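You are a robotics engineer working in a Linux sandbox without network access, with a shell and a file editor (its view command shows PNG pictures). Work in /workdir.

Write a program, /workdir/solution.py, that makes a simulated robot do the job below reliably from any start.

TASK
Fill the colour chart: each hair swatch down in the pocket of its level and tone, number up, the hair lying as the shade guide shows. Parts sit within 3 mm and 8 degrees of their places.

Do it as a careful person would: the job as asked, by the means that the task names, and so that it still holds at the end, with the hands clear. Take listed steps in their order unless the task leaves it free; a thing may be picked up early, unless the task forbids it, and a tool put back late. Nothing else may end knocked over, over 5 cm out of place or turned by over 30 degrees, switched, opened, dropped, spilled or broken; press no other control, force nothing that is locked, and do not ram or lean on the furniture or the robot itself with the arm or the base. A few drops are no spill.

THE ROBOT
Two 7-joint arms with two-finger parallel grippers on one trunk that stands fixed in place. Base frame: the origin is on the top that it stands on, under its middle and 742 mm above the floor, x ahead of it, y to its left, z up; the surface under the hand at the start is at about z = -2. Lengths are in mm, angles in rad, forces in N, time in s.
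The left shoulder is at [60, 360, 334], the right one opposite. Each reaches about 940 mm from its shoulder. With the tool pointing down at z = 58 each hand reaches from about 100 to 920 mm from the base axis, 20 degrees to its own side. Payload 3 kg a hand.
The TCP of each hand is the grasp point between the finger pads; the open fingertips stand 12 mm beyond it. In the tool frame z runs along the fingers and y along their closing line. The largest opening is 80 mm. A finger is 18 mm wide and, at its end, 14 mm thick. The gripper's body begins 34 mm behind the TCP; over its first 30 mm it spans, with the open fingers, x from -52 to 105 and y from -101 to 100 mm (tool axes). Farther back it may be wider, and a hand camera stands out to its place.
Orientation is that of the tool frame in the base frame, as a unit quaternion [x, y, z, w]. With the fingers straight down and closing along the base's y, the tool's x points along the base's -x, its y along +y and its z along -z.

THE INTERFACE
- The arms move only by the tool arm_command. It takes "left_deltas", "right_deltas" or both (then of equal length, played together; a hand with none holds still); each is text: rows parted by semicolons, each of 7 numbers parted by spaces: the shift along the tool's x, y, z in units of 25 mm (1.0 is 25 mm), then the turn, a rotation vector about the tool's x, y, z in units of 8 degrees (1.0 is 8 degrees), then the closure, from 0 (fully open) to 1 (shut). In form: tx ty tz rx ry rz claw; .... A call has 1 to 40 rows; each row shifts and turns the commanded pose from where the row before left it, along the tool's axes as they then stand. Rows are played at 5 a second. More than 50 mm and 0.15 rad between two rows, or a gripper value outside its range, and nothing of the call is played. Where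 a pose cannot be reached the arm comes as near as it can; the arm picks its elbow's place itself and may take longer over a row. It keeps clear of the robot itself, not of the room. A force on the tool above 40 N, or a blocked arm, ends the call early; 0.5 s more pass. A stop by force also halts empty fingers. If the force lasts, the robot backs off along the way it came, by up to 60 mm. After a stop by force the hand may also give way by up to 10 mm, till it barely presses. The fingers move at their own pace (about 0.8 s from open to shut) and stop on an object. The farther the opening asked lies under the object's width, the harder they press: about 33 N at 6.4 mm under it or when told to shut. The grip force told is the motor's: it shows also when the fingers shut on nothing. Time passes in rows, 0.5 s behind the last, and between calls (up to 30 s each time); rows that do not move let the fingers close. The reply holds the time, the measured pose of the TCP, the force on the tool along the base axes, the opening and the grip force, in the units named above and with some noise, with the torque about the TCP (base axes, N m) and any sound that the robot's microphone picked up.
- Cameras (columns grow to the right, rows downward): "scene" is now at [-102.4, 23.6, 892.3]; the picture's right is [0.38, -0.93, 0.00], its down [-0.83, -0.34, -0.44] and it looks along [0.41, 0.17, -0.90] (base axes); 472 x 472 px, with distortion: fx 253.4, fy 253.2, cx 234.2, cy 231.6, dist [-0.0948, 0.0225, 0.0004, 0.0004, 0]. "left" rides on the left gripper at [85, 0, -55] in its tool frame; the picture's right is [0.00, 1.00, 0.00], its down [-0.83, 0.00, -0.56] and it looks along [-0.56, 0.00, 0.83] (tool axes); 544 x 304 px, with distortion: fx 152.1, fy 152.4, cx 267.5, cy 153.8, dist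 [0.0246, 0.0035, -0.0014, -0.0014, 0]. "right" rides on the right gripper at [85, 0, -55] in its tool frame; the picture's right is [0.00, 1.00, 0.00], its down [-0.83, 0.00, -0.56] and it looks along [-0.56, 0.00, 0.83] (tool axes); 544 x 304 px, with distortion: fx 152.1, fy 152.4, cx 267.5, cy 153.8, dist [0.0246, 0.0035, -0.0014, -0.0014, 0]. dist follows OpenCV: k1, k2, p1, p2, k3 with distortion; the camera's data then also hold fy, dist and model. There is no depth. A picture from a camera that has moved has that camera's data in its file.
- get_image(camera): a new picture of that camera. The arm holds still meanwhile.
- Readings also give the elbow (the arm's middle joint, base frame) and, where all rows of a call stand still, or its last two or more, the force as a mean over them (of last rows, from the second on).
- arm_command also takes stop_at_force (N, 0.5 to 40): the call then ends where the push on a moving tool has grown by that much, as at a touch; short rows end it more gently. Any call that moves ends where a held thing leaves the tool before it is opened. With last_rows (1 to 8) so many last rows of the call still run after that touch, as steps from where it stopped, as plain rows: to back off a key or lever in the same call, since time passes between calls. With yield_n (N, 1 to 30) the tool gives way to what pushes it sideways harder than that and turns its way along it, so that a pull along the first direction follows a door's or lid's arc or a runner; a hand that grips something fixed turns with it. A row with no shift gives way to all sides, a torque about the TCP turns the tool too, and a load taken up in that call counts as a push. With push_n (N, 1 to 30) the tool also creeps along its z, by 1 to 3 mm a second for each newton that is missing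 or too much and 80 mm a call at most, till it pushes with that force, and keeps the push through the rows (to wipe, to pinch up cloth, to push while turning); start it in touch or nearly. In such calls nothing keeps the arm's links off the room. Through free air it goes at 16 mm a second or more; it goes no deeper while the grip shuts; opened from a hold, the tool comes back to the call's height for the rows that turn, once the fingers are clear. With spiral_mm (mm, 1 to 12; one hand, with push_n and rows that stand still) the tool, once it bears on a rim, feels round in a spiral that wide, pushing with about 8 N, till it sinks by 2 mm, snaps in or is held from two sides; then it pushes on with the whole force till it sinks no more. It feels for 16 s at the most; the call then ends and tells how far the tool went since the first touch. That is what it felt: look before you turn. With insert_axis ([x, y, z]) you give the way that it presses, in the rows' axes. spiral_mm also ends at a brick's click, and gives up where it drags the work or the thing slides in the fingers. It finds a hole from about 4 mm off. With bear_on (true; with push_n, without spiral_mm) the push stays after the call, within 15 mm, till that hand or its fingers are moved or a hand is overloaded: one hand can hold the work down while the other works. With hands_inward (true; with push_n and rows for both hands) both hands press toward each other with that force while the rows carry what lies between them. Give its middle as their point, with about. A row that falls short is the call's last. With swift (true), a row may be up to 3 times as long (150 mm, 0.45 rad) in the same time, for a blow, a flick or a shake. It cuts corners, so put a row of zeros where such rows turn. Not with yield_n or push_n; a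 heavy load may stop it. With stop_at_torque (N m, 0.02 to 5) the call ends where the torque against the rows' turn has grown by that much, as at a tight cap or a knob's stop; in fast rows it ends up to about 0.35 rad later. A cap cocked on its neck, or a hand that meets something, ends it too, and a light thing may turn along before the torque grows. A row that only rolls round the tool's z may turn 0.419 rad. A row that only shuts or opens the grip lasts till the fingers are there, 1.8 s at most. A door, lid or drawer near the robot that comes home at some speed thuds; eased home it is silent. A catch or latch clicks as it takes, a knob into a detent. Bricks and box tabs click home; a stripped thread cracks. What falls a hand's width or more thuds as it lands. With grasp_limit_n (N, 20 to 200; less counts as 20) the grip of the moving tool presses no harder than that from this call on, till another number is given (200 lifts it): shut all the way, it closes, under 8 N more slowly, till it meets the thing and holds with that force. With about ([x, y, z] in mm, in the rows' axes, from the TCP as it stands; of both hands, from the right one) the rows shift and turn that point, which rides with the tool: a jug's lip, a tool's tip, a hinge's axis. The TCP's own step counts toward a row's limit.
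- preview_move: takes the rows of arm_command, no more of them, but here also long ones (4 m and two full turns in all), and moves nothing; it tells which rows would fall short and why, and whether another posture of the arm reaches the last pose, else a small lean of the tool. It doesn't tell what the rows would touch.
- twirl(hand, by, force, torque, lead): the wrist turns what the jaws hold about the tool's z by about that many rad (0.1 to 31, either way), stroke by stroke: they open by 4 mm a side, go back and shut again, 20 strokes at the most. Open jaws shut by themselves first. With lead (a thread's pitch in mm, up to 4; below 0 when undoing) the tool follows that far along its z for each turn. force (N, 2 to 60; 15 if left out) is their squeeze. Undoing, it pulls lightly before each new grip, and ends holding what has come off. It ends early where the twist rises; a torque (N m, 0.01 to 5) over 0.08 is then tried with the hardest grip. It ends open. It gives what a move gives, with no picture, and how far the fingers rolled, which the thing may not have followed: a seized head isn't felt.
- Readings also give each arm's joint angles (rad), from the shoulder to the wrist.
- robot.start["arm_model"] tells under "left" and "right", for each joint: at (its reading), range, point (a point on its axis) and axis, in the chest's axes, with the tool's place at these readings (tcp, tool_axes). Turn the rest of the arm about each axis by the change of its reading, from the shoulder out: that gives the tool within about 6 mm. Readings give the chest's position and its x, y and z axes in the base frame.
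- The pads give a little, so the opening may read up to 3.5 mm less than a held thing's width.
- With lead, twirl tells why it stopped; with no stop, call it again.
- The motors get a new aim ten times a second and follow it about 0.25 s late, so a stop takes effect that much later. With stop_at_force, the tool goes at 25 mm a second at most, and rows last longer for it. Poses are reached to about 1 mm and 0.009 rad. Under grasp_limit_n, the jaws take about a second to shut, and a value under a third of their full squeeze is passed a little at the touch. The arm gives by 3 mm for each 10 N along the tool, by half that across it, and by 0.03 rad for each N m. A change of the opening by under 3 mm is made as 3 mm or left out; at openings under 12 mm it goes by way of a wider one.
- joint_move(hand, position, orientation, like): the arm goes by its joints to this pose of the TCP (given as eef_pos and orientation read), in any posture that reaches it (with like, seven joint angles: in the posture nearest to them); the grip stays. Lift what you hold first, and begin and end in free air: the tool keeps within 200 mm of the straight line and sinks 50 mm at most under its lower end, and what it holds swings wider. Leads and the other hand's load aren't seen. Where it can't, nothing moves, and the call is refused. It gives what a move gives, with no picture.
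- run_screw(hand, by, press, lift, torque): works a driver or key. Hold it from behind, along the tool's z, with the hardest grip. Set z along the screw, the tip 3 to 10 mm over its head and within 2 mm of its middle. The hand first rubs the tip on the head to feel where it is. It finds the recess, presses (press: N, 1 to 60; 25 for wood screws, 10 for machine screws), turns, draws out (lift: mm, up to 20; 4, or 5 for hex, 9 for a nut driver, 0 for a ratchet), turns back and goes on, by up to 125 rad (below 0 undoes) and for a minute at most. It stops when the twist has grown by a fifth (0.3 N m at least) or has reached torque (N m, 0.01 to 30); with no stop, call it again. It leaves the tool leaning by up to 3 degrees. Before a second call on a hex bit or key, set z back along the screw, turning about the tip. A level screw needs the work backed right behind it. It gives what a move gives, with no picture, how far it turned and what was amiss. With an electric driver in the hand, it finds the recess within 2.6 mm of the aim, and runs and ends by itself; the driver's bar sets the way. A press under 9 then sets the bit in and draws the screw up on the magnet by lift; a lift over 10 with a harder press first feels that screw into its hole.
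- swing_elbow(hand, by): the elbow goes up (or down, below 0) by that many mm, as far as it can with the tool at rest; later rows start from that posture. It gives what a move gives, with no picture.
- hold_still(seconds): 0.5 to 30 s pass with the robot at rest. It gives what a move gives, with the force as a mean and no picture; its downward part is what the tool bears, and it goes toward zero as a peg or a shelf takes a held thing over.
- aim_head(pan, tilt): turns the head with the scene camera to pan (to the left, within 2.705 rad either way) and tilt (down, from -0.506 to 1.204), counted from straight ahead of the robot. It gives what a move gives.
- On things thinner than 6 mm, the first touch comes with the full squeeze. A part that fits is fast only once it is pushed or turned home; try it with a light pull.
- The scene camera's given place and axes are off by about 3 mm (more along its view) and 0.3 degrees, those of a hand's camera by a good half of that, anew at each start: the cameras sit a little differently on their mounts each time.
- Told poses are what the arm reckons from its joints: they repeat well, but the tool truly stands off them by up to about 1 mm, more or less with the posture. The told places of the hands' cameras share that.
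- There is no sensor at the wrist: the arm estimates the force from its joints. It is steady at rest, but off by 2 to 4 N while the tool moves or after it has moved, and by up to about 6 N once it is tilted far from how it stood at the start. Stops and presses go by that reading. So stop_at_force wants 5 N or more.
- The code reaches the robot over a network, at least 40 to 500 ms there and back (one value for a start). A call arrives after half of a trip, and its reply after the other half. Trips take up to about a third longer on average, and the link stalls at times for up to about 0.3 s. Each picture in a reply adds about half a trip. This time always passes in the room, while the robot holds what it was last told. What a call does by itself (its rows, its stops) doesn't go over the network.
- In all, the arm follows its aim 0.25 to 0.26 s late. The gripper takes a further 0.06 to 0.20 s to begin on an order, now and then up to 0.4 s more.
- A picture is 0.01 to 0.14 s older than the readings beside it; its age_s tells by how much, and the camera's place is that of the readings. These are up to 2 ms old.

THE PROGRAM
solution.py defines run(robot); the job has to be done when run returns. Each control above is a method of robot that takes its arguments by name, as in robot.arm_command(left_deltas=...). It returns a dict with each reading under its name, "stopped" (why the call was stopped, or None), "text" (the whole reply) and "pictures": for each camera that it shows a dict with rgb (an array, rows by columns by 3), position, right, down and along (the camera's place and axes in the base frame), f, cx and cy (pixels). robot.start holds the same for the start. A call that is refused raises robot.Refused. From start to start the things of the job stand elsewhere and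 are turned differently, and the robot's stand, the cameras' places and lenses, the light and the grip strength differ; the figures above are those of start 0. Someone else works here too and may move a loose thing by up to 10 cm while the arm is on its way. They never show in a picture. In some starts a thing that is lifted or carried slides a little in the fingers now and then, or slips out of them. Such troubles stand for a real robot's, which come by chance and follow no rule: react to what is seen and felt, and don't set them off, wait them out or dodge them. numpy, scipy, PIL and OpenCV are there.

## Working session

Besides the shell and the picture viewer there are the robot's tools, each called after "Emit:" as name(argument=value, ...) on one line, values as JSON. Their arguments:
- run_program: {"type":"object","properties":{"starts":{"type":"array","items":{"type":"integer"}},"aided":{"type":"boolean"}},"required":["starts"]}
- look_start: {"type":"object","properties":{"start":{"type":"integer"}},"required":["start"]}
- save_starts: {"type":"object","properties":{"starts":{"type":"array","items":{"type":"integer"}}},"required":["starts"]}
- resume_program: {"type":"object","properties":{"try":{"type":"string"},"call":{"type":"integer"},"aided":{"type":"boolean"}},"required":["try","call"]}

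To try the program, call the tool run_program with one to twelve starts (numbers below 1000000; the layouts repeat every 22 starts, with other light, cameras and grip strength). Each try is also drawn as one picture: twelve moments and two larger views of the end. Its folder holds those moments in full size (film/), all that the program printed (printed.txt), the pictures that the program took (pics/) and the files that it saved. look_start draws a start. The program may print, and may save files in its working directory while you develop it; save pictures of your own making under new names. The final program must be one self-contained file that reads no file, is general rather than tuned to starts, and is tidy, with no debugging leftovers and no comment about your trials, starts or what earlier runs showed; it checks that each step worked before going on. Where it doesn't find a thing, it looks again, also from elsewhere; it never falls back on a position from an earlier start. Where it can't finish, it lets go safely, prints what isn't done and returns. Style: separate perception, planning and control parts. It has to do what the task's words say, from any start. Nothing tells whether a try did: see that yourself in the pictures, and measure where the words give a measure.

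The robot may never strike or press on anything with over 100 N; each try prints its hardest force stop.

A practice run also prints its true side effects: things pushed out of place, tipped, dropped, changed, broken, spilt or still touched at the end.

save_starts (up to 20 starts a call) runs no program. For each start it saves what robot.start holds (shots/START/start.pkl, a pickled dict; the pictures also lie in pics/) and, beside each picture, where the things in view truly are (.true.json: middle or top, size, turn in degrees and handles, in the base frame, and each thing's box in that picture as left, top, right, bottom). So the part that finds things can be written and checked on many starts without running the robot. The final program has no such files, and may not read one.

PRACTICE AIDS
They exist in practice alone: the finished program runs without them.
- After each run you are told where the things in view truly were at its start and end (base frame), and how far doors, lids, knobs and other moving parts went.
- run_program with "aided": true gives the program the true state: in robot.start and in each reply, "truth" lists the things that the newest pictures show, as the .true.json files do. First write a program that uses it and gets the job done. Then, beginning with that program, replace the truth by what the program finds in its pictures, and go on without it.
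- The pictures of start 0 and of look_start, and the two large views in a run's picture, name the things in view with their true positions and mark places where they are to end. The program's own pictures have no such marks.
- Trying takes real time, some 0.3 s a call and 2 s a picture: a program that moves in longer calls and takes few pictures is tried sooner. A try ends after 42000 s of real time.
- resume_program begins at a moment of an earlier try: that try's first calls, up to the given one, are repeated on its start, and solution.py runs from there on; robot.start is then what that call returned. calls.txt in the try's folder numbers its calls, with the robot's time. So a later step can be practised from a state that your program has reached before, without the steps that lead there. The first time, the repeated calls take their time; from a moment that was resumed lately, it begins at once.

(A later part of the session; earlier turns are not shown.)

```bash
cd /workdir/dev; sed -n 401,760p src/c_planning.py
```

```text
def pushers(direction, opening):
    """Ways to set the shut fingers, or one of the open ones, behind a swatch to push it in a direction of its frame."""
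    ahead = np.array([np.cos(direction), np.sin(direction), 0])
    outline = np.vstack([swatch_points(5) * (1, 1, share) for share in (0.3, 1)])
    angles = np.radians(grid((0, -15, -26, 20, 35, 45), (-90, 90), (0, -25, 25)))
    against_hair_tip = ahead[1] > 0.85
    grasps = []
    for side, (pitch, flank, slant) in itertools.product(finger_offsets(opening), () if against_hair_tip else angles):
        tool = tip_over(np.array([0, -10, 3.5]), direction + flank + slant, pitch, 6.4) @ shift(y=side)
        tools = moved(tool, -np.arange(15, 90, 1.5)[:, None] * ahead)
        local = transform(inverse(tools), outline)
        clear = np.min([box_distance(local, box).min(1) for box in finger_boxes(opening)], 0) > RUN_UP
        if clear.any():
            grasps.append(Grasp(tools[clear][0], 0, opening, 2 * abs(pitch) + abs(slant) + 0.5 * (opening > 0)))
    return grasps


@functools.cache
def draggers(opening):
    """Ways to press a fingertip on the root of a swatch's hair, where it can be drawn along without tipping."""
    angles = np.radians(grid(range(0, 360, 15), (0, -20, -33, 30, 44, 52)))
    block = grid(span(10, 2), span(8, 2), [BLOCK_HEIGHT + 3])
    on_hair = ((0, -19, 13), (0, -24, 12))
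    grasps = []
    for point, side, (heading, pitch) in itertools.product(on_hair, finger_offsets(opening), angles):
        tool = moved(pitched(heading, pitch), point) @ shift(9 * np.sign(pitch), side, -FINGERTIP)
        if gap_to(tool, block, finger_boxes(opening)) > 1 and clears_palm(tool):
            grasps.append(Grasp(tool, 0, opening, 2 * abs(pitch) + 0.5 * (opening > 0) - point[1] / 20))
    return grasps


def slide_ways(direction):
    """The kinds of slide, each with grasps of one opening."""
    ways = [("tug", tuggers())] + [("push", pushers(direction, opening)) for opening in (0, FULL_OPENING)]
    return [way for way in ways + [("drag", draggers(opening)) for opening in (0, FULL_OPENING)] if way[1]]


def squeezed(held, grasp):
    """A swatch's pose in the tool's frame once the closing fingers have centred and aligned it."""
    error = held @ grasp.tool
    return pose_of(place_of(error) * (1, 0, 1), turn_between(np.eye(4), error) * (0, 1, 0)) @ inverse(grasp.tool)


def tools_for(swatches, grasps):
    """The tool's pose for each grasp (columns) at each swatch pose (rows)."""
    return np.reshape(swatches, (-1, 1, 4, 4)) @ np.array([grasp.tool for grasp in grasps])


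def visit_costs(room, swatches, grasps, opening=None):
    """Cost of coming down with each grasp to each swatch pose and going up again."""
    tools = tools_for(swatches, grasps).reshape(-1, 4, 4)
    opening = opening or grasps[0].opening
    costs = room.judge(tools, opening)
    able = np.isfinite(costs)
    if able.any():
        costs[able] = np.maximum(costs[able], room.judge(moved(tools[able], LIFT * UP), opening))
    return costs.reshape(-1, len(grasps))


@dataclass
class Move:
    """One handling of a swatch: how it is taken and where it is left."""

    cost: float
    kind: str = None
    swatch: Swatch = None
    hand: str = None
    grasp: Grasp = None
    target: np.ndarray = None


def cheapest(moves):
    return min([Move(np.inf), *moves], key=lambda move: move.cost)


def ranked(costs):
    """Indices of the finite costs, the least first."""
    return np.argsort(costs)[:np.isfinite(costs).sum()]


class Planner:
    """Chooses what to do next, with which hand and from where to look."""

    def __init__(self, arms, scene):
        self.arms, self.scene = arms, scene
        self.failures = {hand: [] for hand in HANDS}
        self.seating = {}
        self.rests = {hand: self.rest_pose(arm) for hand, arm in arms.items()}
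        self.rest_joints = {hand: arm.solve(self.rests[hand][None])[0][0] for hand, arm in arms.items()}

    def rest_pose(self, arm):
        poses = arm.rest_poses()
        return poses[np.minimum(self.scene.table.wall_distance(place_of(poses)), 125).argmax()]

    def room(self, hand, without=None, other_joints=None, also=()):
        other = other_hand(hand)
        swatches = [swatch.pose for swatch in self.scene.swatches if swatch is not without] + list(also)
        joints = self.rest_joints[other] if other_joints is None else other_joints
        return Room(self.arms[hand], self.arms[other], joints, self.scene, swatches)

    def seating_costs(self, hand, swatch):
        if (hand, swatch.shade) not in self.seating:
            chart = self.scene.chart
            room = self.room(hand, swatch, also=[chart.pocket(shade) for shade in SHADES if shade != swatch.shade])
            costs = visit_costs(room, chart.pocket(swatch.shade), GRASPS, BLOCK_WIDTH + RELEASE_GAP)
            self.seating[hand, swatch.shade] = costs[0]
        return self.seating[hand, swatch.shade]

    def taking_costs(self, hand, swatch, poses, grasps):
        """Cost of each grasp (columns) at each pose (rows); it is higher near what has failed before."""
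        costs = visit_costs(self.room(hand, swatch), poses, grasps) + [grasp.cost for grasp in grasps]
        for failed in self.failures[hand]:
            change = inverse(failed) @ tools_for(poses, grasps)
            likeness = 0.2 + 0.8 * np.exp(6 * (np.trace(change, axis1=-2, axis2=-1) - 4))
            costs += FAILURE_COST * likeness * np.exp(-(length(place_of(change)) / 20) ** 2)
        return costs

    def note_failure(self, move):
        self.failures[move.hand].append(move.swatch.pose @ move.grasp.tool)

    def onward_costs(self, swatch, poses, count=len(GRASPS)):
        """Cost of the next handling of a swatch that is left at each of these poses."""
        if tilt_of(poses[0]) > OVERTURNED:
            grasps = fitting(turning_grasps(poses[0], self.scene.chart.table))
        else:
            grasps = carrying_grasps(poses[0], GRASPS[:count])
        costs = [np.full(len(poses), HARD)]
        for hand in HANDS if grasps else ():
            seating = np.minimum(self.seating_costs(hand, swatch)[:count], 2 * RELAY_COST) if swatch.level else 0
            costs.append((self.taking_costs(hand, swatch, poses, grasps) + seating).min(1))
        return np.min(costs, 0)

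    def pocket_free(self, swatch):
        """Whether no other swatch lies astray on the chart at or beside this one's pocket."""
        seated = Swatch(self.scene.chart.pocket(swatch.shade))
        ends = [BLOCK_MIDDLE, (0, -40, 4)]
        others = [transform(other.pose, ends) for other in self.scene.astray() if other is not swatch]
        return all(seated.distance(block) > NEIGHBOURHOOD and seated.distance(hair) > 28 for block, hair in others)

    def insertion(self, hand, swatch):
        costs = self.taking_costs(hand, swatch, swatch.pose, GRASPS)[0] + self.seating_costs(hand, swatch)
        return Move(costs.min(), "insert", swatch, hand, GRASPS[costs.argmin()], self.scene.chart.pocket(swatch.shade))

    def free_places(self, room, near, count=24):
        """Swatch poses on bare table, the nearest first."""
        chart = self.scene.chart
        points = transform(chart.pose, grid(span(440, 40), span(320, 40), [0]))
        places = []
        for point in points[np.argsort(length(points - near) + 0.5 * length(points - place_of(chart.pose)))]:
            poses = level_pose(*point, np.arange(8) * np.pi / 4) @ shift(y=20)
            if room.ground_slack(poses[:1]) > 20:
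                places.append(poses[room.ground_slack(poses) > 20])
                if len(places) == count:
                    break
        return np.vstack(places)

    def lay_downs(self, hand, swatch, grasp, near):
        """Moves that leave a swatch where one of the hands can take it on, the best first."""
        room = self.room(hand, swatch)
        height = room.chart.table + (0 if swatch.level else 3)
        places = rested(self.free_places(room, near) @ turned(swatch.pose, grasp), height)
        costs = visit_costs(room, places, [grasp])[:, 0] + self.onward_costs(swatch, places, 2)
        costs += length(place_of(places) - near) / 500
        return [Move(costs[i], "relay", swatch, hand, grasp, places[i]) for i in ranked(costs)]

    def relay(self, hand, swatch, grasps):
        """Take the swatch with the best of these grasps, and put it down where it is easier to handle."""
        grasps = fitting(grasps)
        taking = self.taking_costs(hand, swatch, swatch.pose, grasps)[0] if grasps else [np.inf]
        if np.isinf(min(taking)):
            return Move(np.inf)
        move = cheapest(self.lay_downs(hand, swatch, grasps[taking.argmin()], place_of(swatch.pose)))
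        return replace(move, cost=move.cost + taking.min() + RELAY_COST)

    def lanes(self, swatch):
        """The directions in which there is free table to slide a swatch: cost, direction and the poses on the way."""
        room = self.room(HANDS[0], swatch)
        least = min(5.0, room.ground_slack(swatch.pose[None])[0] - 1)
        distances, open_ground = np.arange(10, 210, 10), room.open_ground()
        for direction in np.arange(24) * np.pi / 12:
            lane = swatch.pose @ pose_of(distances[:, None] * (np.cos(direction), np.sin(direction), 0))
            free = (np.minimum.accumulate(room.ground_slack(lane)) > least).sum()
            stops = [stop for stop in (2, 5, 8, 13, 19) if stop < free]
            if stops:
                swerved = (lane[stops, None] @ level_pose(0, -10, 0, span(0.6, 0.6)) @ shift(y=10)).reshape(-1, 4, 4)
                costs = self.onward_costs(swatch, swerved, 6).reshape(len(stops), -1).mean(1) / 2
                costs += length(place_of(lane[stops, None]) - open_ground).min(1) / 20 + distances[stops] / 70
                yield costs.min(), direction, lane[:min(stops[costs.argmin()] + 1, LONGEST_SLIDE // 10)]

    def slide(self, swatch):
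        """Tug, push or drag the swatch toward where it can be taken."""
        best = Move(np.inf)

        @functools.cache
        def best_starts(hand, grasps):
            costs = self.taking_costs(hand, swatch, swatch.pose, grasps)[0]
            return {grasps[i]: costs[i] for i in ranked(costs)[:8]}

        for cost, direction, lane in sorted(self.lanes(swatch), key=lambda lane: lane[0]):
            for (kind, grasps), hand in itertools.product(slide_ways(direction), HANDS):
                starts = cost + SLIDE_COSTS[kind] < best.cost and best_starts(hand, tuple(grasps))
                if starts:
                    ways = visit_costs(self.room(hand, swatch), lane[::-2], list(starts)).max(0)
                    for (grasp, start), way in zip(starts.items(), ways):
                        total = cost + SLIDE_COSTS[kind] + 0.7 * start + 0.3 * way
                        best = cheapest([best, Move(total, kind, swatch, hand, grasp, lane[-1])])
        return best

    def best_move(self, swatches, active):
        """The easy swatches go first, which makes room round the hard ones."""
        scene = self.scene
        ready = [swatch for swatch in swatches if swatch.level and not scene.seated(swatch)]
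        moves = [self.insertion(hand, swatch) for hand in HANDS for swatch in ready if self.pocket_free(swatch)]
        easy = [move for move in moves if move.cost < EASY]
        if easy:
            return min(easy, key=lambda move: move.cost + CHANGE_COST * (move.hand != active))
        for swatch in swatches:
            on_table = not scene.seated(swatch) and swatch not in scene.astray()
            turns = turning_grasps(swatch.pose, scene.chart.table) if on_table else []
            ways = [self.relay(hand, swatch, turns) for hand in HANDS]
            if cheapest(ways).kind is None:
                ways = [self.relay(hand, swatch, carrying_grasps(swatch.pose, GRASPS + SPARE_GRASPS)) for hand in HANDS]
            moves += ways + ([self.slide(swatch)] if on_table and swatch.level else [])
        return cheapest(moves)

    def next_move(self, swatches, active):
        """What lies astray on the chart is cleared first, if need be by lifting its neighbours out of their pockets."""
        scene = self.scene
        astray = scene.astray()
        neighbours = [[other] for swatch in astray
                      for other in scene.near(block_middle(swatch.pose), NEIGHBOURHOOD) if other not in astray]
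        for group in (astray, *neighbours, scene.loose()):
            move = self.best_move([swatch for swatch in group if swatch in swatches], active)
            if move.kind:
                break
        return move

    def stands_over(self, move):
        """Where to look from before taking a swatch: the camera over it if there is room, then the fingers."""
        hover = moved(move.swatch.pose @ move.grasp.tool, LIFT * UP)
        aside = (place_of(move.swatch.pose) - transform(hover, [CAMERA_PLACE])[0]) * (1, 1, 0)
        way = moved(hover, np.linspace(0, 0.9, 7)[:, None] * aside)
        costs = self.room(move.hand).judge(way, move.grasp.opening)
        clear = way[np.maximum.accumulate(costs) < costs[0] + 1]
        return [clear[-1], hover] if len(clear) > 2 and length(aside) > 30 else [hover]

    def chart_outlooks(self):
        """Tool poses from which a hand camera sees the whole chart with its headings."""
        places = [(-20, -65, 180), (-20, -30, 205), (-40, -90, 160), (10, -50, 230)]
        return [self.scene.chart.pose @ moved(pointing_down(-np.pi / 2), place) for place in places]

    def outlooks(self, point, height, tools, earlier=()):
        """Hands and tool poses from which to look at a point, the best first.

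        tools are where the hands are now; the direction is to differ from those of earlier views.
        """
        sideways = (0, -height - 40, height + 40) if earlier else (0,)
        headings = np.arange(12) * np.pi / 6
        heading, pitch, ahead, aside, far = grid(headings, span(0.6, 0.3), (65, 20), sideways, (1, 1.4)).T
        poses = moved(pitched(heading, pitch), point) @ pose_of(-np.column_stack([ahead, aside, height * far]))
        directions = unit(transform(poses, [CAMERA_PLACE])[:, 0] - point)
        poor = 4 * (1 - directions[:, 2]) + 2 * (far - 1) + abs(pitch)
        for view in earlier:
            poor += 6 * np.exp(-(length(directions - unit(place_of(view.pose) - point)) / 0.7) ** 2)
        poor[place_of(poses)[:, 2] < point[2] + LIFT] = np.inf
        choices = []
        for hand, tool in tools.items():
            way = length(place_of(poses) - place_of(tool)) / 400 + abs(wrapped(heading - heading_and_lean(tool)[0])) / 3
            costs = self.room(hand).judge(poses, FULL_OPENING) + poor + way
            choices += [(costs[i], hand, poses[i]) for i in ranked(costs)[:3]]
        return [choice[1:] for choice in sorted(choices, key=lambda choice: choice[0])]


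def tools_at(states):
    """Tool poses from rows of x, y, z, wound heading and the leans about x and y."""
    lean = np.concatenate([states[..., 4:], np.zeros_like(states[..., :1])], -1)
    return moved(pointing_down(states[..., 3], lean), states[..., :3])


def state_of(arm, tool, joints):
    return np.r_[place_of(tool), arm.wound_heading(tool, joints), heading_and_lean(tool)[1][:2]]


def rows_needed(change):
    return np.hypot(length(change[..., :3]) / ROW_LENGTH, length(change[..., 3:]) / ROW_TURN)


def states_between(start, goal, density=1):
    return np.linspace(start, goal, int(density * rows_needed(goal - start)) + 2)[1:]


def via_states(start, goal, count=40):
    """States that a detour may pass: near its two ends and scattered between them."""
    random = np.random.default_rng(0)
    shares = np.r_[np.zeros((count, 6)), np.ones((count, 6)), random.random((2 * count, 2)).repeat(3, 1)]
    states = start + shares * (goal - start)
    spread = random.uniform(40, 260, (len(states), 1))
    states[:, :3] += spread * random.uniform((-1, -1, -0.5), (1, 1, 1), (len(states), 3))
    states[:, 2] = np.maximum(states[:, 2], min(start[2], goal[2]))
    states[2 * count:, 4:] = 0
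    return states


def routes(room, tool, joints, goal_tool, opening, held=None):
    """Clear ways to a tool pose, as stacks of poses and of their usual postures, the shortest first."""
    arm = room.arm
    ends = np.array([state_of(arm, tool, joints), state_of(arm, goal_tool, arm.solve(goal_tool[None])[0][0])])

    def slacks(states):
        tools = tools_at(states)
        postures, reached = arm.solve(tools, states[:, 3])
        fingers, body = room.finger_slack(tools, opening) - 12, room.body_slack(tools, postures) - 4
        load = [] if held is None else [room.load_slack(tools @ held)]
        return np.array([reached - 0.5, fingers, body, -room.intrusion(tools), *load])

    allowed = np.minimum(slacks(ends).min(1, keepdims=True), 0) - 0.3
    nodes = np.vstack([ends, via_states(*ends)])
    nodes = nodes[(slacks(nodes) > allowed).all(0)]
    costs = rows_needed(nodes[:, None] - nodes) + 1

    @functools.cache
    def clear(a, b):
        return (slacks(states_between(nodes[a], nodes[b], 2)) > allowed).all()

    for _ in range(400):
        distances, towards_goal = dijkstra(costs, indices=1, return_predecessors=True)
        if np.isinf(distances[0]):
            return
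        path = [0]
        while path[-1] != 1:
            path.append(towards_goal[path[-1]])
        legs = list(zip(path, path[1:]))
        blocked = next((leg for leg in legs if not clear(*leg)), None)
        if blocked is None:
            states = np.vstack([ends[:1]] + [states_between(nodes[a], nodes[b]) for a, b in legs])
            yield tools_at(states), arm.solve(tools_at(states), states[:, 3])[0]
            blocked = max(legs, key=lambda leg: costs[leg])
        costs[blocked] = costs[blocked[::-1]] = 0
        for node in set(blocked) - {0, 1}:
            costs[node] *= 1.15
            costs[:, node] *= 1.15


def safe_stretch(room, joints, tools, postures):
    """Index of the last pose of a route before the elbow, left to itself, strays too far from its usual place."""
    tracked = room.arm.track(joints, tools)
    stray = length(room.arm.balls(tracked) - room.arm.balls(postures)).max(1)
    least_slack = np.minimum(room.body_slack(tools, postures) - 3, 5)
    safe = (room.body_slack(tools, tracked) > least_slack) & (stray < MOST_STRAY)
    return int(np.cumprod(safe[1:]).sum())
```

```bash
cd /workdir/dev; sed -n 1,380p src/b_perception.py
```

```text
# ----------------------------------------------------------------------------
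# Perception
# ----------------------------------------------------------------------------

# Bold digits in thousandths of the font size: lines (x0, y0, x1, y1, pen) and
# elliptic arcs (x, y, x radius, y radius, from degrees, to degrees, pen).
GLYPHS = {
    "0": [(278, 402, 173, 243, 0, 180, 60), (278, 286, 173, 243, 180, 360, 60),
          (110, 286, 110, 402, 74), (446, 286, 446, 402, 74)],
    "1": [(122, 52, 467, 52, 68), (301, 60, 301, 635, 71), (264, 638, 111, 537, 42)],
    "3": [(271, 505, 165, 140, -89, 164, 58), (274, 189, 179, 145, -165, 94, 62)],
    "4": [(392, 47, 392, 637, 66), (339, 646, 60, 226, 28), (78, 192, 490, 192, 69)],
    "6": [(289, 217, 172, 174, 0, 360, 61), (296, 358, 197, 288, 47, 211, 58)],
    "8": [(278, 513, 164, 143, 0, 360, 53), (278, 199, 182, 160, 0, 360, 54)],
    ".": [(139, 58, 139, 91, 85)],
}
NIB, DIGIT_HEIGHT, DIGIT_ADVANCE = (21, 45), 688, 556
TEXEL = 0.25
SWATCH_TEXT_WIDTH = 17.6
PAD_OUTLINE = (8.9, 9.0, -4.8, 10.3)
GUIDE_LIP = 10.0
LEGIBLE = 0.9
TILTED, LEANING, OVERTURNED = 0.1, 0.3, 0.8
EDGE_NOISE, LEAST_SHAPE_SCORE = 0.004, 0.43


class View:
    """A picture together with the camera that took it."""

    def __init__(self, picture, mount=np.eye(4), blur=0.9):
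        self.pose = pose_from_axes(picture["position"], [picture["right"], picture["down"], picture["along"]]) @ mount
        self.focal = np.array([picture["f"], picture.get("fy", picture["f"])])
        self.centre = np.array([picture["cx"], picture["cy"]])
        self.distortion = picture.get("dist", np.zeros(5))
        self.blur = blur
        self.rgb = np.asarray(picture["rgb"], np.float32)
        self.grey = self.rgb.mean(2)
        red, green, blue = cv2.split(cv2.GaussianBlur(self.rgb, (0, 0), 0.7))
        self.teal = 2 * (green - red) / (red + green + blue + 30)
        self.open = np.ones(self.grey.shape, np.uint8)

    def project(self, points):
        local = (points - place_of(self.pose)) @ self.pose[:3, :3]
        depth = np.maximum(local[..., 2], 1e-3)
        x, y = np.clip(local[..., 0] / depth, -4, 4), np.clip(local[..., 1] / depth, -4, 4)
        k1, k2, p1, p2, k3 = self.distortion
        r2 = x * x + y * y
        gain = 1 + r2 * (k1 + r2 * (k2 + r2 * k3))
        bent = [x * gain + 2 * p1 * x * y + p2 * (r2 + 2 * x * x), y * gain + 2 * p2 * x * y + p1 * (r2 + 2 * y * y)]
        return np.stack(bent, -1) * self.focal + self.centre

    def sample(self, image, points):
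        return pixel_values(image, self.project(points))

    def sees(self, points):
        pixels = self.project(points)
        return ndimage.map_coordinates(self.open, [pixels[..., 1], pixels[..., 0]], order=0) > 0

    def hide(self, points):
        """Leave out what lies behind the convex body with these corners."""
        cv2.fillConvexPoly(self.open, cv2.convexHull(np.round(self.project(points)).astype(np.int32)), 0)

    def hide_gripper(self, tool, opening):
        for side in (-1, 1):
            tip = grid((-11, 11), side * (opening / 2 + np.array([0, 16])), (-7, 13))
            root = grid((-12, 12), side * (opening / 2 + np.array([0, 29])), (-36, -20))
            self.hide(transform(tool, np.vstack([tip, root])))
        for y in span(100, 20):
            self.hide(transform(tool, grid((-22, 24), (y - 11, y + 11), (-60, -32))))

    def hide_swatch(self, pose):
        self.hide(transform(pose, np.vstack([corners(BLOCK_BOX, 2), corners(HAIR_BOX, 2)])))

    def hide_balls(self, balls):
        directions = unit(grid(*[(-1, 0, 1)] * 3))
        for *centre, radius in balls[transform(inverse(self.pose), balls[:, :3])[:, 2] > 150]:
            self.hide(centre + radius * directions)

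    def stretch(self, pose):
        """Pixels per mm along the x and y of a frame, as the columns of a matrix."""
        pixels = self.project(transform(pose, [(0, 0, 0), (1, 0, 0), (0, 1, 0)]))
        return (pixels[1:] - pixels[0]).T

    def sharpness(self, pose):
        """Resolved points per mm in the plane of a frame, in its worse direction."""
        return np.linalg.svd(self.stretch(pose), compute_uv=False)[-1] / self.blur


def pixel_values(image, pixels):
    return ndimage.map_coordinates(image, [pixels[..., 1], pixels[..., 0]], float, order=1, mode="nearest")


def texel_axes(size):
    return np.meshgrid(span(size[0] / 2, TEXEL), span(size[1] / 2, TEXEL), indexing="ij")


def draw_rectangle(size, width, depth):
    x, y = texel_axes(size)
    return np.clip((width / 2 - abs(x)) / TEXEL + 0.5, 0, 1) * np.clip((depth / 2 - abs(y)) / TEXEL + 0.5, 0, 1)


def text_advance(text):
    return DIGIT_ADVANCE * (len(text) - text.count(".") / 2)


def draw_text(size, text, font_size):
    """Share of ink in each texel of a patch with the text in its middle."""
    ink = np.zeros((DIGIT_HEIGHT + 200, int(text_advance(text)) + 200), np.uint8)
    for index, letter in enumerate(text):
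        left = 100 + int(text_advance(text[:index]))
        for x, y, *rest, pen in GLYPHS[letter]:
            if len(rest) == 2:
                cv2.line(ink, (left + x, 100 + y), (left + rest[0], 100 + rest[1]), 1, pen)
            else:
                cv2.ellipse(ink, (left + x, 100 + y), rest[:2], 0, rest[2], rest[3], 1, pen)
    scale = 1000 / font_size
    smooth = cv2.blur(cv2.dilate(ink, np.ones(NIB, np.uint8)).astype(np.float32), (int(TEXEL * scale) | 1,) * 2)
    return pixel_values(smooth, np.stack(texel_axes(size), -1) * scale + np.array(ink.shape[::-1]) / 2)


class Pattern:
    """A flat patch that shows one of several known images."""

    def __init__(self, images, window, step, shadows=False):
        self.images = np.asarray(images, np.float32)
        self.points = grid(span(window[0] / 2, step), span(window[1] / 2, step), [0])
        middle = np.array(self.images.shape[1:]) // 2
        self.texels = tuple((np.round(self.points[:, :2] / TEXEL).astype(int) + middle).T)
        self.shading = np.linalg.qr(np.hstack([self.points + UP] + shadows * [self.points[:, :1] ** 2]))[0]

    def normalised(self, values):
        """Values without their brightness, contrast and even shading."""
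        return unit(values - values @ self.shading @ self.shading.T)

    def expected(self, view, pose):
        """The images as that camera would blur them."""
        pixels = grid(span(4, TEXEL), span(4, TEXEL)) @ view.stretch(pose).T
        kernel = np.exp(-0.5 * (length(pixels) / view.blur) ** 2).reshape(len(span(4, TEXEL)), -1)
        blurred = [cv2.filter2D(image, -1, kernel / kernel.sum()) for image in self.images]
        return self.normalised(np.array([image[self.texels] for image in blurred]))

    def seen(self, view, poses):
        return self.normalised(view.sample(view.grey, transform(poses, self.points)))

    def match(self, view, poses):
        """Correlation with each image, for one pose or for a stack of nearby poses."""
        typical = poses if poses.ndim == 2 else poses[len(poses) // 2]
        return self.seen(view, poses) @ self.expected(view, typical).T

    def in_sight(self, view, pose, share=0.99):
        facing = unit(place_of(view.pose) - place_of(pose)) @ pose[:3, 2] > 0.15
        return facing and view.sees(transform(pose, self.points)).mean() >= share


def draw_swatch_top(shade, size=(30, 30)):
    ink = draw_text(size, shade, 1000 * SWATCH_TEXT_WIDTH / text_advance(shade))
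    return 0.45 + 0.55 * draw_rectangle(size, BLOCK_WIDTH, BLOCK_DEPTH) - 0.9 * ink


NUMBER = Pattern([draw_swatch_top(shade) for shade in SHADES], (17, 11), 0.5, shadows=True)
NUMBER_PLACE = shift(z=BLOCK_HEIGHT)
RIM = Pattern([draw_rectangle((44, 40), 28.4, 24.4) - draw_rectangle((44, 40), 21.6, 17.6)], (34, 30), 1)
RIM_PLACE = shift(z=RIM_HEIGHT - 0.4)
LEVEL_HEADING = Pattern([-draw_text((40, 30), level, 23) for level in LEVELS], (30, 18), 1)
LEVEL_PLACES = [shift(x - 0.5, -171, BOARD_HEIGHT) for x in COLUMN_X]
TONE_HEADING = Pattern([-draw_text((40, 36), tone, 30.5) for tone in TONES], (30, 26), 1)
TONE_PLACES = [shift(-121.1, y - 4.7, BOARD_HEIGHT) for y in ROW_Y]
RULE = Pattern([-draw_rectangle((20, 16), 30, 0.7)], (10, 6), 0.5)
RULE_PLACES = [shift(x, y - 54.85, BOARD_HEIGHT) for x in span(92, 46) for y in ROW_Y]


def refine(pose, spread, clues, prior=None):
    """Fit a thing's pose to clues (view, pattern, image index, place on the thing).

    spread tells how far it may be off the prior along and about its own axes.
    """
    spread = np.asarray(spread, float)
    free = np.flatnonzero(spread)
    prior = pose if prior is None else prior
    expected = [pattern.expected(view, pose @ place)[index] for view, pattern, index, place in clues]

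    def posed(values):
        change = np.zeros(6)
        change[free] = values * spread[free]
        return prior @ pose_of(change[:3], change[3:])

    def misfit(values):
        trial = posed(values)
        seen = [pattern.seen(view, trial @ place) for view, pattern, _, place in clues]
        return np.concatenate([a - b for a, b in zip(seen, expected)] + [0.02 * values])

    start = np.r_[place_of(inverse(prior) @ pose), turn_between(prior, pose)][free] / spread[free]
    return posed(least_squares(misfit, start + 1e-3, method="lm", xtol=1e-4, ftol=1e-6, max_nfev=200).x)


def climb(score, start, steps, halvings=4):
    """Pattern search for the best of a score that takes a stack of parameter rows."""
    best, steps = np.asarray(start, float), np.asarray(steps, float)
    around = grid(*[(0, -1, 1)] * len(best))
    for _ in range(80):
        trials = best + around * steps
        scores = score(trials)
        best = trials[scores.argmax()]
        if scores.argmax() == 0:
            steps, halvings = steps / 2, halvings - 1
            if halvings < 0:
                break
    return best, scores.max()


def find_camera_mount(views, tools):
    """How far a hand camera sits off its told place, from the edges of the open finger pads."""
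    half, back, top, tip = PAD_OUTLINE
    share = np.linspace(0.25, 0.8, 8)[:, None]
    edges, outward = [], []
    for side in (-1, 1):
        inner, outer = side * (FULL_OPENING / 2 + 1), side * (FULL_OPENING / 2 + back)
        front = [(half, inner, tip), (half, outer, tip), (half, outer, top)]
        line = np.array(front + [(-half, outer, top), (-half, inner, top)])
        edges += [a + share * (b - a) for a, b in zip(line, line[1:])]
        outward += [(0, 0, 1), (0, side, 0), (0, side, 0), (-1.5, 0, 0)]
    edges, outward = np.array(edges), 0.6 * np.array(outward)[:, None]

    def contrast(mounts):
        steps = []
        for view, tool in zip(views, tools):
            offsets = (mounts @ view.pose[:3, :3].T)[:, None, None]
            light, dark = (view.sample(view.grey, transform(tool, edges + s * outward) - offsets) for s in (1, -1))
            steps.append(np.arcsinh((light - dark) / 10).mean((1, 2)))
        return np.mean(steps, 0)

    trials = grid(span(6, 0.6), span(6, 0.6), span(9, 1))
    return pose_of(climb(contrast, trials[contrast(trials).argmax()], (0.3, 0.3, 0.5))[0])


def table_likeness(view):
    """Picture with 1 where the table's teal shows and 0 where something else does."""
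    values = view.teal[(view.open > 0) & (view.grey > 30)]
    table = np.median(values[values > np.percentile(values, 97) - 0.1])
    return np.clip((view.teal - table + 0.15) / 0.1, 0, 1)


def outline_samples(outline, gap, count=12):
    """Points just inside and just outside the edges of a flat counter-clockwise outline."""
    outline = np.asarray(outline, float)
    normal = unit(np.cross(outline[1] - outline[0], outline[2] - outline[1]))
    share = np.linspace(0.04, 0.96, count)[:, None]
    on = np.vstack([a + share * (b - a) for a, b in zip(outline, outline[1:])])
    inward = np.repeat(unit(np.cross(normal, np.diff(outline, axis=0))), count, 0)
    return on + gap * inward, on - gap * inward


def find_outline(view, outline, height, trials):
    """The level pose, near one of the trials (x, y, yaw), at which an outline stands out from the table."""
    table = table_likeness(view)

    def contrast(rows, gaps):
        poses = level_pose(rows[:, 0], rows[:, 1], height, rows[:, 2])
        scores = []
        for gap in gaps:
            inside, outside = (view.sample(table, transform(poses, p)) for p in outline_samples(outline, gap))
            scores.append((outside * (1 - inside) - inside).mean(1))
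        return np.mean(scores, 0)

    rough = np.concatenate([contrast(part, [18]) for part in np.array_split(trials, 20)])
    fine = functools.partial(contrast, gaps=(3, 7, 14))
    fits = [climb(fine, start, (6, 6, 0.03)) for start in trials[np.argsort(-rough)[:5]]]
    (x, y, yaw), score = max(fits, key=lambda fit: fit[1])
    return level_pose(x, y, height, yaw) if score > 0.3 else None


def find_chart_outline(view):
    """Rough pose of the chart, taken to face the robot."""
    (x0, y0, _), (x1, y1, z) = BOARD_BOX
    outline = [(x0, y0, z), (x1, y0, z), (x1, y1, z), (x0, y1, z), (x0, y0, z)]
    return find_outline(view, outline, -5.0, grid(np.arange(150, 750, 20), span(500, 20), span(1.5, 0.1) - np.pi / 2))


def find_guide(view, chart):
    """Pose of the shade guide's foot, from the lower part of its leaning face."""
    x, y, z = GUIDE_WIDTH / 2, GUIDE_DEPTH / 4, GUIDE_HEIGHT / 4
    outline = np.array([(-x, y, z), (-x, 0, 0), (0, 0, 0), (x, 0, 0), (x, y, z)]) + (0, GUIDE_LIP, 0)
    trials = grid(np.arange(200, 900, 20), span(600, 20), yaw_of(chart.pose) + span(0.8, 0.08))
    return find_outline(view, outline, chart.table, trials)


def guide_corners(guide, margin=0.0):
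    section = [(-margin, 0), (GUIDE_DEPTH + margin, 0), (GUIDE_DEPTH, GUIDE_HEIGHT + margin)]
    return transform(guide, [(s * (GUIDE_WIDTH / 2 + margin), y, z) for s in (-1, 1) for y, z in section])


def chart_clues(view, chart, filled=()):
    """The chart's marks in sight: headings, empty pockets and the numbers in filled ones."""
    marks = [(LEVEL_HEADING, LEVELS.index(level), place) for level, place in zip(chart.levels, LEVEL_PLACES)]
    marks += [(TONE_HEADING, TONES.index(tone), place) for tone, place in zip(chart.tones, TONE_PLACES)]
    for index, shade in enumerate(SHADES):
        seat = chart.seat(shade)
        marks.append((NUMBER, index, seat @ NUMBER_PLACE) if shade in filled else (RIM, 0, seat @ RIM_PLACE))
    return [(view, *mark) for mark in marks if mark[0].in_sight(view, chart.pose @ mark[2])]


def clue_scores(clues, poses):
    return np.array([pattern.match(view, poses @ place)[..., index] for view, pattern, index, place in clues])


def locate_chart(view, rough):
    """Exact pose of the chart from its pockets' rims, or None."""
    clues = [clue for clue in chart_clues(view, Chart(rough)) if clue[1] is RIM]
    if len(clues) < 6:
        return None

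    def score(rows):
        return clue_scores(clues, rough @ level_pose(*rows.T)).mean(0)

    trials = grid(span(22.5, 2.5), span(22.5, 2.5), [0], span(0.03, 0.03))
    best, _ = climb(score, trials[score(trials).argmax()], (1.5, 1.5, 3, 0.01), 1)
    pose = refine(rough @ level_pose(*best), (5, 5, 5, 0, 0, 0.05), clues)
    return pose if np.median(clue_scores(clues, pose)) > 0.6 else None


def read_headings(views, pose, pattern, places, names):
    """The order of the chart's levels or tones, or None where it can't be read."""
    scores = np.zeros((len(places), len(names)))
    near = pose_of(grid(span(2, 1), span(2, 1), [0]))
    for view, (row, place) in itertools.product(views, enumerate(places)):
        if pattern.in_sight(view, pose @ place):
            scores[row] = np.maximum(scores[row], pattern.match(view, pose @ place @ near).max(0))
    rows, order = linear_sum_assignment(-scores)
    return tuple(names[i] for i in order) if np.sort(scores[rows, order])[1] > 0.75 else None


def read_chart(views, rough):
    """The chart as the last of these views shows it, with its headings, or None."""
    pose = locate_chart(views[-1], rough)
    if pose is None:
        return None
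    levels = read_headings(views, pose, LEVEL_HEADING, LEVEL_PLACES, LEVELS)
    tones = read_headings(views, pose, TONE_HEADING, TONE_PLACES, TONES)
    return Chart(pose, levels, tones) if levels and tones else None


def find_blur(view, chart):
    """The blur, in pixels, with which this camera shows the chart's headings."""
    clues = [clue for clue in chart_clues(view, chart) if clue[1] is not RIM]
    scores = {view.blur: 0.0}
    for view.blur in np.arange(0.5, 1.7, 0.1) if clues else ():
        scores[view.blur] = clue_scores(clues, chart.pose).mean()
    view.blur = max(scores, key=scores.get)
    return view.blur


def find_camera_lean(view, tool, chart):
    """The turn of a hand camera about the fingers that makes the chart lie level, and the chart's pose then."""
    seen = refine(chart.pose, (5, 5, 5, 0.01, 0.01, 0.02), chart_clues(view, chart))
    turn = pose_of(place_of(tool), np.cross(seen[:3, 2], UP)) @ pose_of(-place_of(tool))
    return inverse(view.pose) @ turn @ view.pose, level_pose(*place_of(turn @ seen), yaw_of(seen))


def locate_pocket(view, chart, shade, filled):
    """Pose of one pocket as this camera sees it, from the marks between it and the camera."""
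    seat = chart.seat(shade)
    middle = (place_of(seat) + place_of(inverse(chart.pose) @ view.pose)) / 2
    clues = chart_clues(view, chart, filled)
    clues += [(view, RULE, 0, place) for place in RULE_PLACES if RULE.in_sight(view, chart.pose @ place)]
    clues = [clue for clue in clues if length((place_of(clue[3]) - middle)[:2]) < 105]
    if sum(clue[1] not in (NUMBER, RULE) for clue in clues) >= 2:
        clues = [clue for clue in clues if clue[1] is not NUMBER]
    pose = chart.pose
    for least in (-1, 0.7):
        clues = [clue for clue, score in zip(clues, clue_scores(clues, pose)) if score > least]
        if len(clues) < 2:
            return chart.pose @ seat
        pose = refine(pose, (1, 1, 1, 0, 0, 0.005), clues, chart.pose)
    return pose @ seat


@dataclass
class Reading:
    """A swatch's number as one picture shows it."""
```

```bash
cd /workdir/dev; sed -n 381,720p src/b_perception.py
```

```text
    pose: np.ndarray
    scores: np.ndarray
    sharpness: float

    @property
    def shade(self):
        return SHADES[self.scores.argmax()]

    @property
    def evidence(self):
        """Log-likelihood of each shade against the best one."""
        misfit = np.log(1.02 - self.scores)
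        return min(self.sharpness, 2.0) ** 2 * (misfit.min() - misfit)


def number_clues(views, shade):
    return [(view, NUMBER, SHADES.index(shade), NUMBER_PLACE) for view in views]


def locate_number(views, shade, start, lean):
    """The pose of a swatch that fits its number in all of these pictures; lean is how far it may be tilted."""
    return refine(start, (3, 3, 1 + 10 * lean, lean, lean, 0.2), number_clues(views, shade))


def fit_number(view, starts, lean):
    """The reading that fits best, from a starting pose for each of a few likely shades."""
    poses = [locate_number([view], shade, start, lean) for shade, start in starts]
    matches = np.array([NUMBER.match(view, pose @ NUMBER_PLACE) for pose in poses])
    best = poses[matches.max(1).argmax()]
    return Reading(best, matches.max(0), view.sharpness(best @ NUMBER_PLACE))


def read_number(view, guess):
    """Read the number of a block that lies near the guess, any way round, level or tilted."""
    steps = grid(span(2, 1), span(2, 1), [0], span(0.24, 0.12))
    trials = [guess @ level_pose(0, 0, 0, quarter * np.pi / 2) @ level_pose(*steps.T) for quarter in range(4)]
    rough = np.vstack([NUMBER.match(view, poses @ NUMBER_PLACE) for poses in trials])
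    if rough.max() < 0.55:
        return None
    likely = np.argsort(-rough.max(0))[:4]
    reading = fit_number(view, [(SHADES[i], np.vstack(trials)[rough[:, i].argmax()]) for i in likely], 0)
    tilted = fit_number(view, [(reading.shade, reading.pose)], LEANING)
    if tilt_of(tilted.pose) > TILTED and 1 - tilted.scores.max() < 0.8 * (1 - reading.scores.max()):
        reading = fit_number(view, [(SHADES[i], tilted.pose) for i in np.argsort(-tilted.scores)[:4]], LEANING)
    least = 0.92 if tilt_of(reading.pose) > TILTED else 0.88
    return reading if reading.scores.max() > least and legible(view, reading.pose, -0.03) else None


def legible(view, pose, spare=0.0):
    number = pose @ NUMBER_PLACE
    return NUMBER.in_sight(view, number, 0.9 + spare) and view.sharpness(number) > LEGIBLE + spare


def find_numbers(view, chart, around, reach):
    """Readings of all blocks that stand number up within reach of a point."""
    axis = span(reach + 15, 1.0)
    points = grid(around[0] + axis, around[1] + axis, [0]).reshape(len(axis), len(axis), 3)
    points[..., 2] = chart.floor(points) + BLOCK_HEIGHT
    top_view = view.sample(view.grey, points).astype(np.float32)
    block = ndimage.gaussian_filter(NUMBER.images.mean(0), 0.9 / TEXEL)
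    yaws = np.arange(0, 180, 15)
    turned = [ndimage.rotate(block, yaw, reshape=False, order=1, mode="nearest")[8:-8:4, 8:-8:4] for yaw in yaws]
    matches = np.array([cv2.matchTemplate(top_view, image, cv2.TM_CCOEFF_NORMED) for image in turned])
    border = len(turned[0]) // 2
    points = points[border:-border, border:-border]
    best = matches.max(0) * view.sees(points)
    peaks = np.argwhere((best == ndimage.maximum_filter(best, 11)) & (best > 0.4))
    readings = []
    for i, j in sorted(peaks, key=lambda peak: -best[tuple(peak)])[:16]:
        guess = level_pose(*(points[i, j] - BLOCK_HEIGHT * UP), np.radians(yaws[matches[:, i, j].argmax()]))
        known = any(length(place_of(other.pose) - place_of(guess)) < 14 for other in readings)
        if not known and legible(view, guess):
            readings += filter(None, [read_number(view, guess)])
    return readings


def find_held(view, tool, held, shade):
    """The held swatch's pose in the tool's frame, in case it has slid between the fingers."""
    believed, clues = tool @ held, number_clues([view], shade)
    y, z, pitch = grid(span(9, 1), span(8, 2), span(0.45, 0.15)).T
    trials = believed @ NUMBER_PLACE @ pose_of(np.c_[0 * y, y, z], pitch[:, None] * (1, 0, 0)) @ inverse(NUMBER_PLACE)
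    starts = [believed, *trials[np.argsort(-clue_scores(clues, trials)[0])[:2]]]
    fits = [refine(start, (0.5, 3, 3, 0.15, 0.01, 0.02), clues, believed) for start in starts]
    seen = max(fits, key=lambda fit: clue_scores(clues, fit)[0])
    slide, turn = place_of(inverse(believed) @ seen) * (0, 1, 1), turn_between(believed, seen) * (1, 0, 0)
    slid = clue_scores(clues, seen)[0] > 0.85 and (length(slide) > 2 or length(turn) > TILTED)
    return held @ pose_of(slide, turn) if slid else held


def edge_map(view, blur):
    """For each pixel a complex number: twice the direction of the edge there, 1 long if it is a clear one."""
    down, right = np.gradient(np.log(cv2.GaussianBlur(view.rgb, (0, 0), 0.7) + 20), axis=(0, 1))
    doubled = (down - 1j * right) ** 2
    return ndimage.gaussian_filter(view.open * doubled.sum(2) / (abs(doubled).sum(2) + EDGE_NOISE), blur)


def block_edges():
    """The block's edges as rows of points, and the normals of the two faces at each."""
    half = np.array([BLOCK_WIDTH, BLOCK_DEPTH, BLOCK_HEIGHT]) / 2
    lines, normals = [], []
    for axis, a, b in itertools.product(range(3), (-1, 1), (-1, 1)):
        lines.append(np.roll(grid(np.linspace(-0.9, 0.9, len(HAIR_SECTIONS)), [a], [b]), axis, 1) * half + BLOCK_MIDDLE)
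        normals.append(np.roll([(0, a, 0), (0, 0, b)], axis, 1))
    return np.array(lines), np.array(normals)


BLOCK_EDGES, EDGE_FACES = block_edges()


def hair_outlines(towards):
    """The two lines that bound the hair, seen from each of these directions."""
    y, z, wide, thick = HAIR_SECTIONS.T
    halves = np.column_stack([wide, 0 * y, thick])
    outward = unit(np.cross(towards, (0, 1, 0))[:, None] * halves) * halves
    return np.column_stack([0 * y, y, z]) + np.stack([outward, -outward], 1)


def shape_scores(views, edge_maps, poses):
    """How well the pictures' edges follow the block and the hair of a swatch at each pose, 1 at best."""
    found, sought = np.zeros((2, 2, len(poses)))
    for view, edges in zip(views, edge_maps):
        towards = unit(np.einsum("ni,nij->nj", place_of(view.pose) - place_of(poses), poses[:, :3, :3]) - BLOCK_MIDDLE)
        facing = (EDGE_FACES @ towards.T).max(1).T > 0.1
        for part, (lines, shown) in enumerate([(BLOCK_EDGES, facing[..., None]), (hair_outlines(towards), 1)]):
            pixels = view.project(transform(poses[:, None], lines))
            middles = (pixels[:, :, 1:] + pixels[:, :, :-1] + 1) / 2
            columns, rows = np.moveaxis(np.clip(middles, 0, np.array(edges.shape[::-1]) - 1).astype(int), -1, 0)
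            steps = np.diff(pixels, axis=2) @ (1, 1j) + 1e-6
            weights = shown * np.minimum(abs(steps), 4) * (0.2 + 0.8 * view.open[rows, columns])
            found[part] += (weights * (edges[rows, columns] * steps.conj() / steps).real).sum((1, 2))
            sought[part] += weights.sum((1, 2))
    shares = found / (sought + 5)
    return (shares.mean(0) + shares.min(0)) / 2


def find_bright_faces(views, chart, around, reach, count):
    """Places over the table or the chart where all pictures show something as light and wide as a block."""
    axis, heights = span(reach, 2.5), chart.table + np.arange(15, 56, 2.5)
    points = grid(around[0] + axis, around[1] + axis, heights).reshape(len(axis), len(axis), -1, 3)
    light = np.zeros(points.shape[:3])
    for view in views:
        white = np.log(ndimage.grey_opening(cv2.GaussianBlur(view.rgb.min(2), (0, 0), 0.7), 5) + 10)
        standing_out = ndimage.gaussian_filter(np.clip(white - ndimage.grey_opening(white, 41), 0, 0.3), 3.5)
        light += np.sqrt(np.where(view.sees(points), view.sample(standing_out, points), 0.05))
    peaks = light == ndimage.maximum_filter(light, 7)
    return points[peaks][np.argsort(-light[peaks])[:count]]


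def likely_attitudes():
    """The ways round that a fallen swatch may lie, or stand on its end."""
    yaws = np.arange(40) * np.pi / 20
    angles = np.vstack([grid(yaws, span(0.6, 0.2), np.arange(12) * np.pi / 6), grid(yaws, [-np.pi / 2], [0])])
    return pose_of(turn=Rotation.from_euler("ZXY", angles).as_rotvec())


def find_shape(views, chart, around, reach, known):
    """Pose of a swatch that lies any way up near a point and is none of the known ones, or None."""
    rough, fine = ([edge_map(view, blur) for view in views] for blur in (2.2, 0.8))
    taken = np.array([*map(block_middle, known), 1000 * UP])

    def possible(places):
        return (length(places[:, None] - taken).min(1) > 12) & (places[:, 2] > chart.floor(places) + 4)

    def score(blocks, edge_maps):
        return shape_scores(views, edge_maps, blocks @ pose_of(-BLOCK_MIDDLE)) * possible(place_of(blocks))

    places = find_bright_faces(views, chart, around, reach, 30) - BLOCK_MIDDLE
    trials = [moved(likely_attitudes(), place) for place in places[possible(places)][:6]]
    if not trials:
        return None
    blocks = np.vstack([poses[np.argsort(-score(poses, rough))[:24]] for poses in trials])
    random = np.random.default_rng(0)
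    for size in np.geomspace(3.5, 0.3, 24):
        nudges = size * np.vstack([np.zeros(6), random.normal(size=(30, 6))])
        trials = blocks[:, None] @ pose_of(0.6 * nudges[:, :3], nudges[:, 3:] * (0.035, 0.07, 0.035))
        scores = score(trials.reshape(-1, 4, 4), rough if size > 1.2 else fine).reshape(len(blocks), -1)
        kept = np.argsort(-scores.max(1))[:int(0.8 * len(blocks)) + 3]
        blocks = trials[kept, scores[kept].argmax(1)]
    pose = blocks[0] @ pose_of(-BLOCK_MIDDLE)
    core = transform(pose, corners(BLOCK_BOX, -2.5))
    above_ground = (core[:, 2] > chart.floor(core)).all()
    return pose if above_ground and scores.max() > LEAST_SHAPE_SCORE else None


def find_table(view, chart):
    """The smallest rectangle round all that shows of the table top."""
    points = grid(np.arange(-500, 1300, 10), span(1100, 10), [chart.table]).reshape(180, -1, 3)
    top = (view.sample(table_likeness(view), points) > 0.5) & view.sees(points)
    labels, _ = ndimage.label(ndimage.binary_opening(top, iterations=2))
    points = points[(np.bincount(labels.ravel())[labels] > 150) & (labels > 0)]
    angle = np.radians(cv2.minAreaRect(points[:, :2].astype(np.float32))[2])
    frame = level_pose(0, 0, chart.table, yaw_of(chart.pose) + wrapped(4 * (angle - yaw_of(chart.pose))) / 4)
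    local = transform(inverse(frame), points)
    return Table(frame @ pose_of((local.max(0) + local.min(0)) / 2), np.ptp(local, axis=0)[:2] / 2)


def find_spots(view, table):
    """Middles of the swatch-sized things on the table: those seen whole, and those partly hidden."""
    step = 3.0
    x, y = (span(half - 30, step) for half in table.half)
    points = transform(table.pose, grid(x, y, [10])).reshape(len(x), len(y), 3)
    seen = view.sees(points)
    labels, count = ndimage.label(ndimage.binary_opening(seen & (view.sample(table_likeness(view), points) < 0.6)))
    border = ~ndimage.binary_erosion(seen, iterations=2)
    whole, partial = [], []
    for blob in (labels == label for label in range(1, count + 1)):
        if 200 < blob.sum() * step ** 2 < 8000:
            (partial if border[blob].mean() > 0.2 else whole).append(points[blob].mean(0) - 10 * UP)
    return whole, partial


@dataclass(eq=False)
class Swatch:
    """What is known about one swatch. It has no shade until its number has been read."""

    pose: np.ndarray
    evidence: np.ndarray = 0.0
    sharpness: float = 0.0

    @property
    def shade(self):
        return SHADES[self.evidence.argmax()] if np.any(self.evidence) else None

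    @property
    def level(self):
        return self.shade is not None and tilt_of(self.pose) < TILTED

    def __str__(self):
        return f"swatch {self.shade}" if self.shade else "an overturned swatch"

    def take_in(self, view, reading):
        """Add a reading; a fainter one than before changes the pose only where it clearly disagrees with it."""
        known, seen = (place_of(pose @ NUMBER_PLACE) for pose in (self.pose, reading.pose))
        aside = length(np.cross(seen - known, unit(place_of(view.pose) - known)))
        if reading.sharpness > 0.85 * self.sharpness or aside > 2.5 or not self.lies_at(reading.pose, 8, 0.15):
            self.pose, self.sharpness = reading.pose, reading.sharpness
        self.evidence = self.evidence + reading.evidence

    def lies_at(self, pose, distance, angle):
        apart = length(block_middle(self.pose) - block_middle(pose))
        return apart < distance and length(turn_between(self.pose, pose)) < angle

    def distance(self, point):
        """How far a point is from the swatch's middle line, seen from above."""
        return length(transform(self.pose, grid([0], range(-40, 1, 5), [8]))[:, :2] - point[:2]).min()


class Scene:
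    """All that has been seen so far."""

    def __init__(self, table, chart, guide):
        self.table, self.chart, self.guide = table, chart, guide
        self.swatches = []

    def seated(self, swatch):
        if not swatch.level:
            return False
        error = inverse(self.chart.pocket(swatch.shade)) @ swatch.pose
        return length(place_of(error) * (1, 1, 0.7)) < 2.8 and abs(yaw_of(error)) < 0.12

    def filled(self):
        return {swatch.shade for swatch in self.swatches if self.seated(swatch)}

    def loose(self):
        return [swatch for swatch in self.swatches if not self.seated(swatch)]

    def astray(self):
        """The loose swatches that lie on the chart, wholly or in part."""
        chart = self.chart
        return [swatch for swatch in self.loose()
                if (not swatch.level or swatch.pose[2, 3] > chart.table + BOARD_HEIGHT / 2)
                and chart.lies_under(transform(swatch.pose, corners(SWATCH_BOX))).any()]

    def near(self, point, distance):
        swatches = [swatch for swatch in self.swatches if swatch.distance(point) < distance]
        return sorted(swatches, key=lambda swatch: swatch.distance(point))

    def lacking(self):
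        """How many swatches are unaccounted for."""
        return max(0, len(SHADES) - len({swatch.shade or swatch for swatch in self.swatches}))

    def doubles(self):
        counts = collections.Counter(swatch.shade for swatch in self.swatches)
        return [swatch for swatch in self.swatches if swatch.shade and counts[swatch.shade] > 1]

    def forget(self, swatch):
        self.swatches = [known for known in self.swatches if known is not swatch]

    def note(self, view, around, reach):
        """Take in the numbers that a picture shows near a point; tells which swatches those are."""
        seen = []
        for reading in find_numbers(view, self.chart, around, reach):
            swatch = next((known for known in self.swatches if known.lies_at(reading.pose, 10, 0.5)), None)
            if swatch is None:
                swatch = Swatch(reading.pose)
                self.swatches = [known for known in self.swatches if not known.lies_at(reading.pose, 14, 4)] + [swatch]
            swatch.take_in(view, reading)
            seen.append(swatch)
        return seen

    def note_shape(self, views, around):
        """Take in a swatch that these pictures show near a point, but not its number."""
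        pose = find_shape(views, self.chart, around, 90, [swatch.pose for swatch in self.swatches])
        if pose is not None:
            self.swatches.append(Swatch(pose))

    def spots(self, view):
        """Places on the table where a picture shows something that may be a swatch, whole or in part."""
        view.hide(transform(self.chart.pose, corners(BOARD_BOX, 6)))
        view.hide(transform(self.chart.pose, corners(TABS_BOX, 6)))
        view.hide(guide_corners(self.guide, 8))
        view.hide(corners(POST_FOOT_BOX))
        view.hide(corners(POST_PLATE, 4))
        for plate in ARM_PLATES:
            view.hide(corners(plate, 4))
        return find_spots(view, self.table)

    def least_seen(self, views, tried):
        """The place on the table, near the chart and not yet tried, of which these pictures show least."""
        points = transform(self.chart.pose, grid(span(660, 15), span(480, 15), [10])).reshape(len(span(660, 15)), -1, 3)
        free = (self.table.edge_distance(points) > 30) & ~self.chart.lies_under(points) & (points[..., 0] > -100)
        free &= box_distance(transform(inverse(self.guide), points), GUIDE_BOX) > 0
        for box in (POST_FOOT_BOX, *ARM_PLATES):
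            free &= box_distance(points[..., :2], np.array(box)[:, :2]) > 0
        for place in tried:
            free &= length(points - place) > 90
        unseen = free * 0.1 ** np.sum([view.sees(points) for view in views], 0)
        likely = np.exp(-(length(points - place_of(self.chart.pose)) / 500) ** 4)
        chance = ndimage.gaussian_filter(unseen * likely, 3) * unseen ** 0.1
        return points[np.unravel_index(chance.argmax(), chance.shape)]
```

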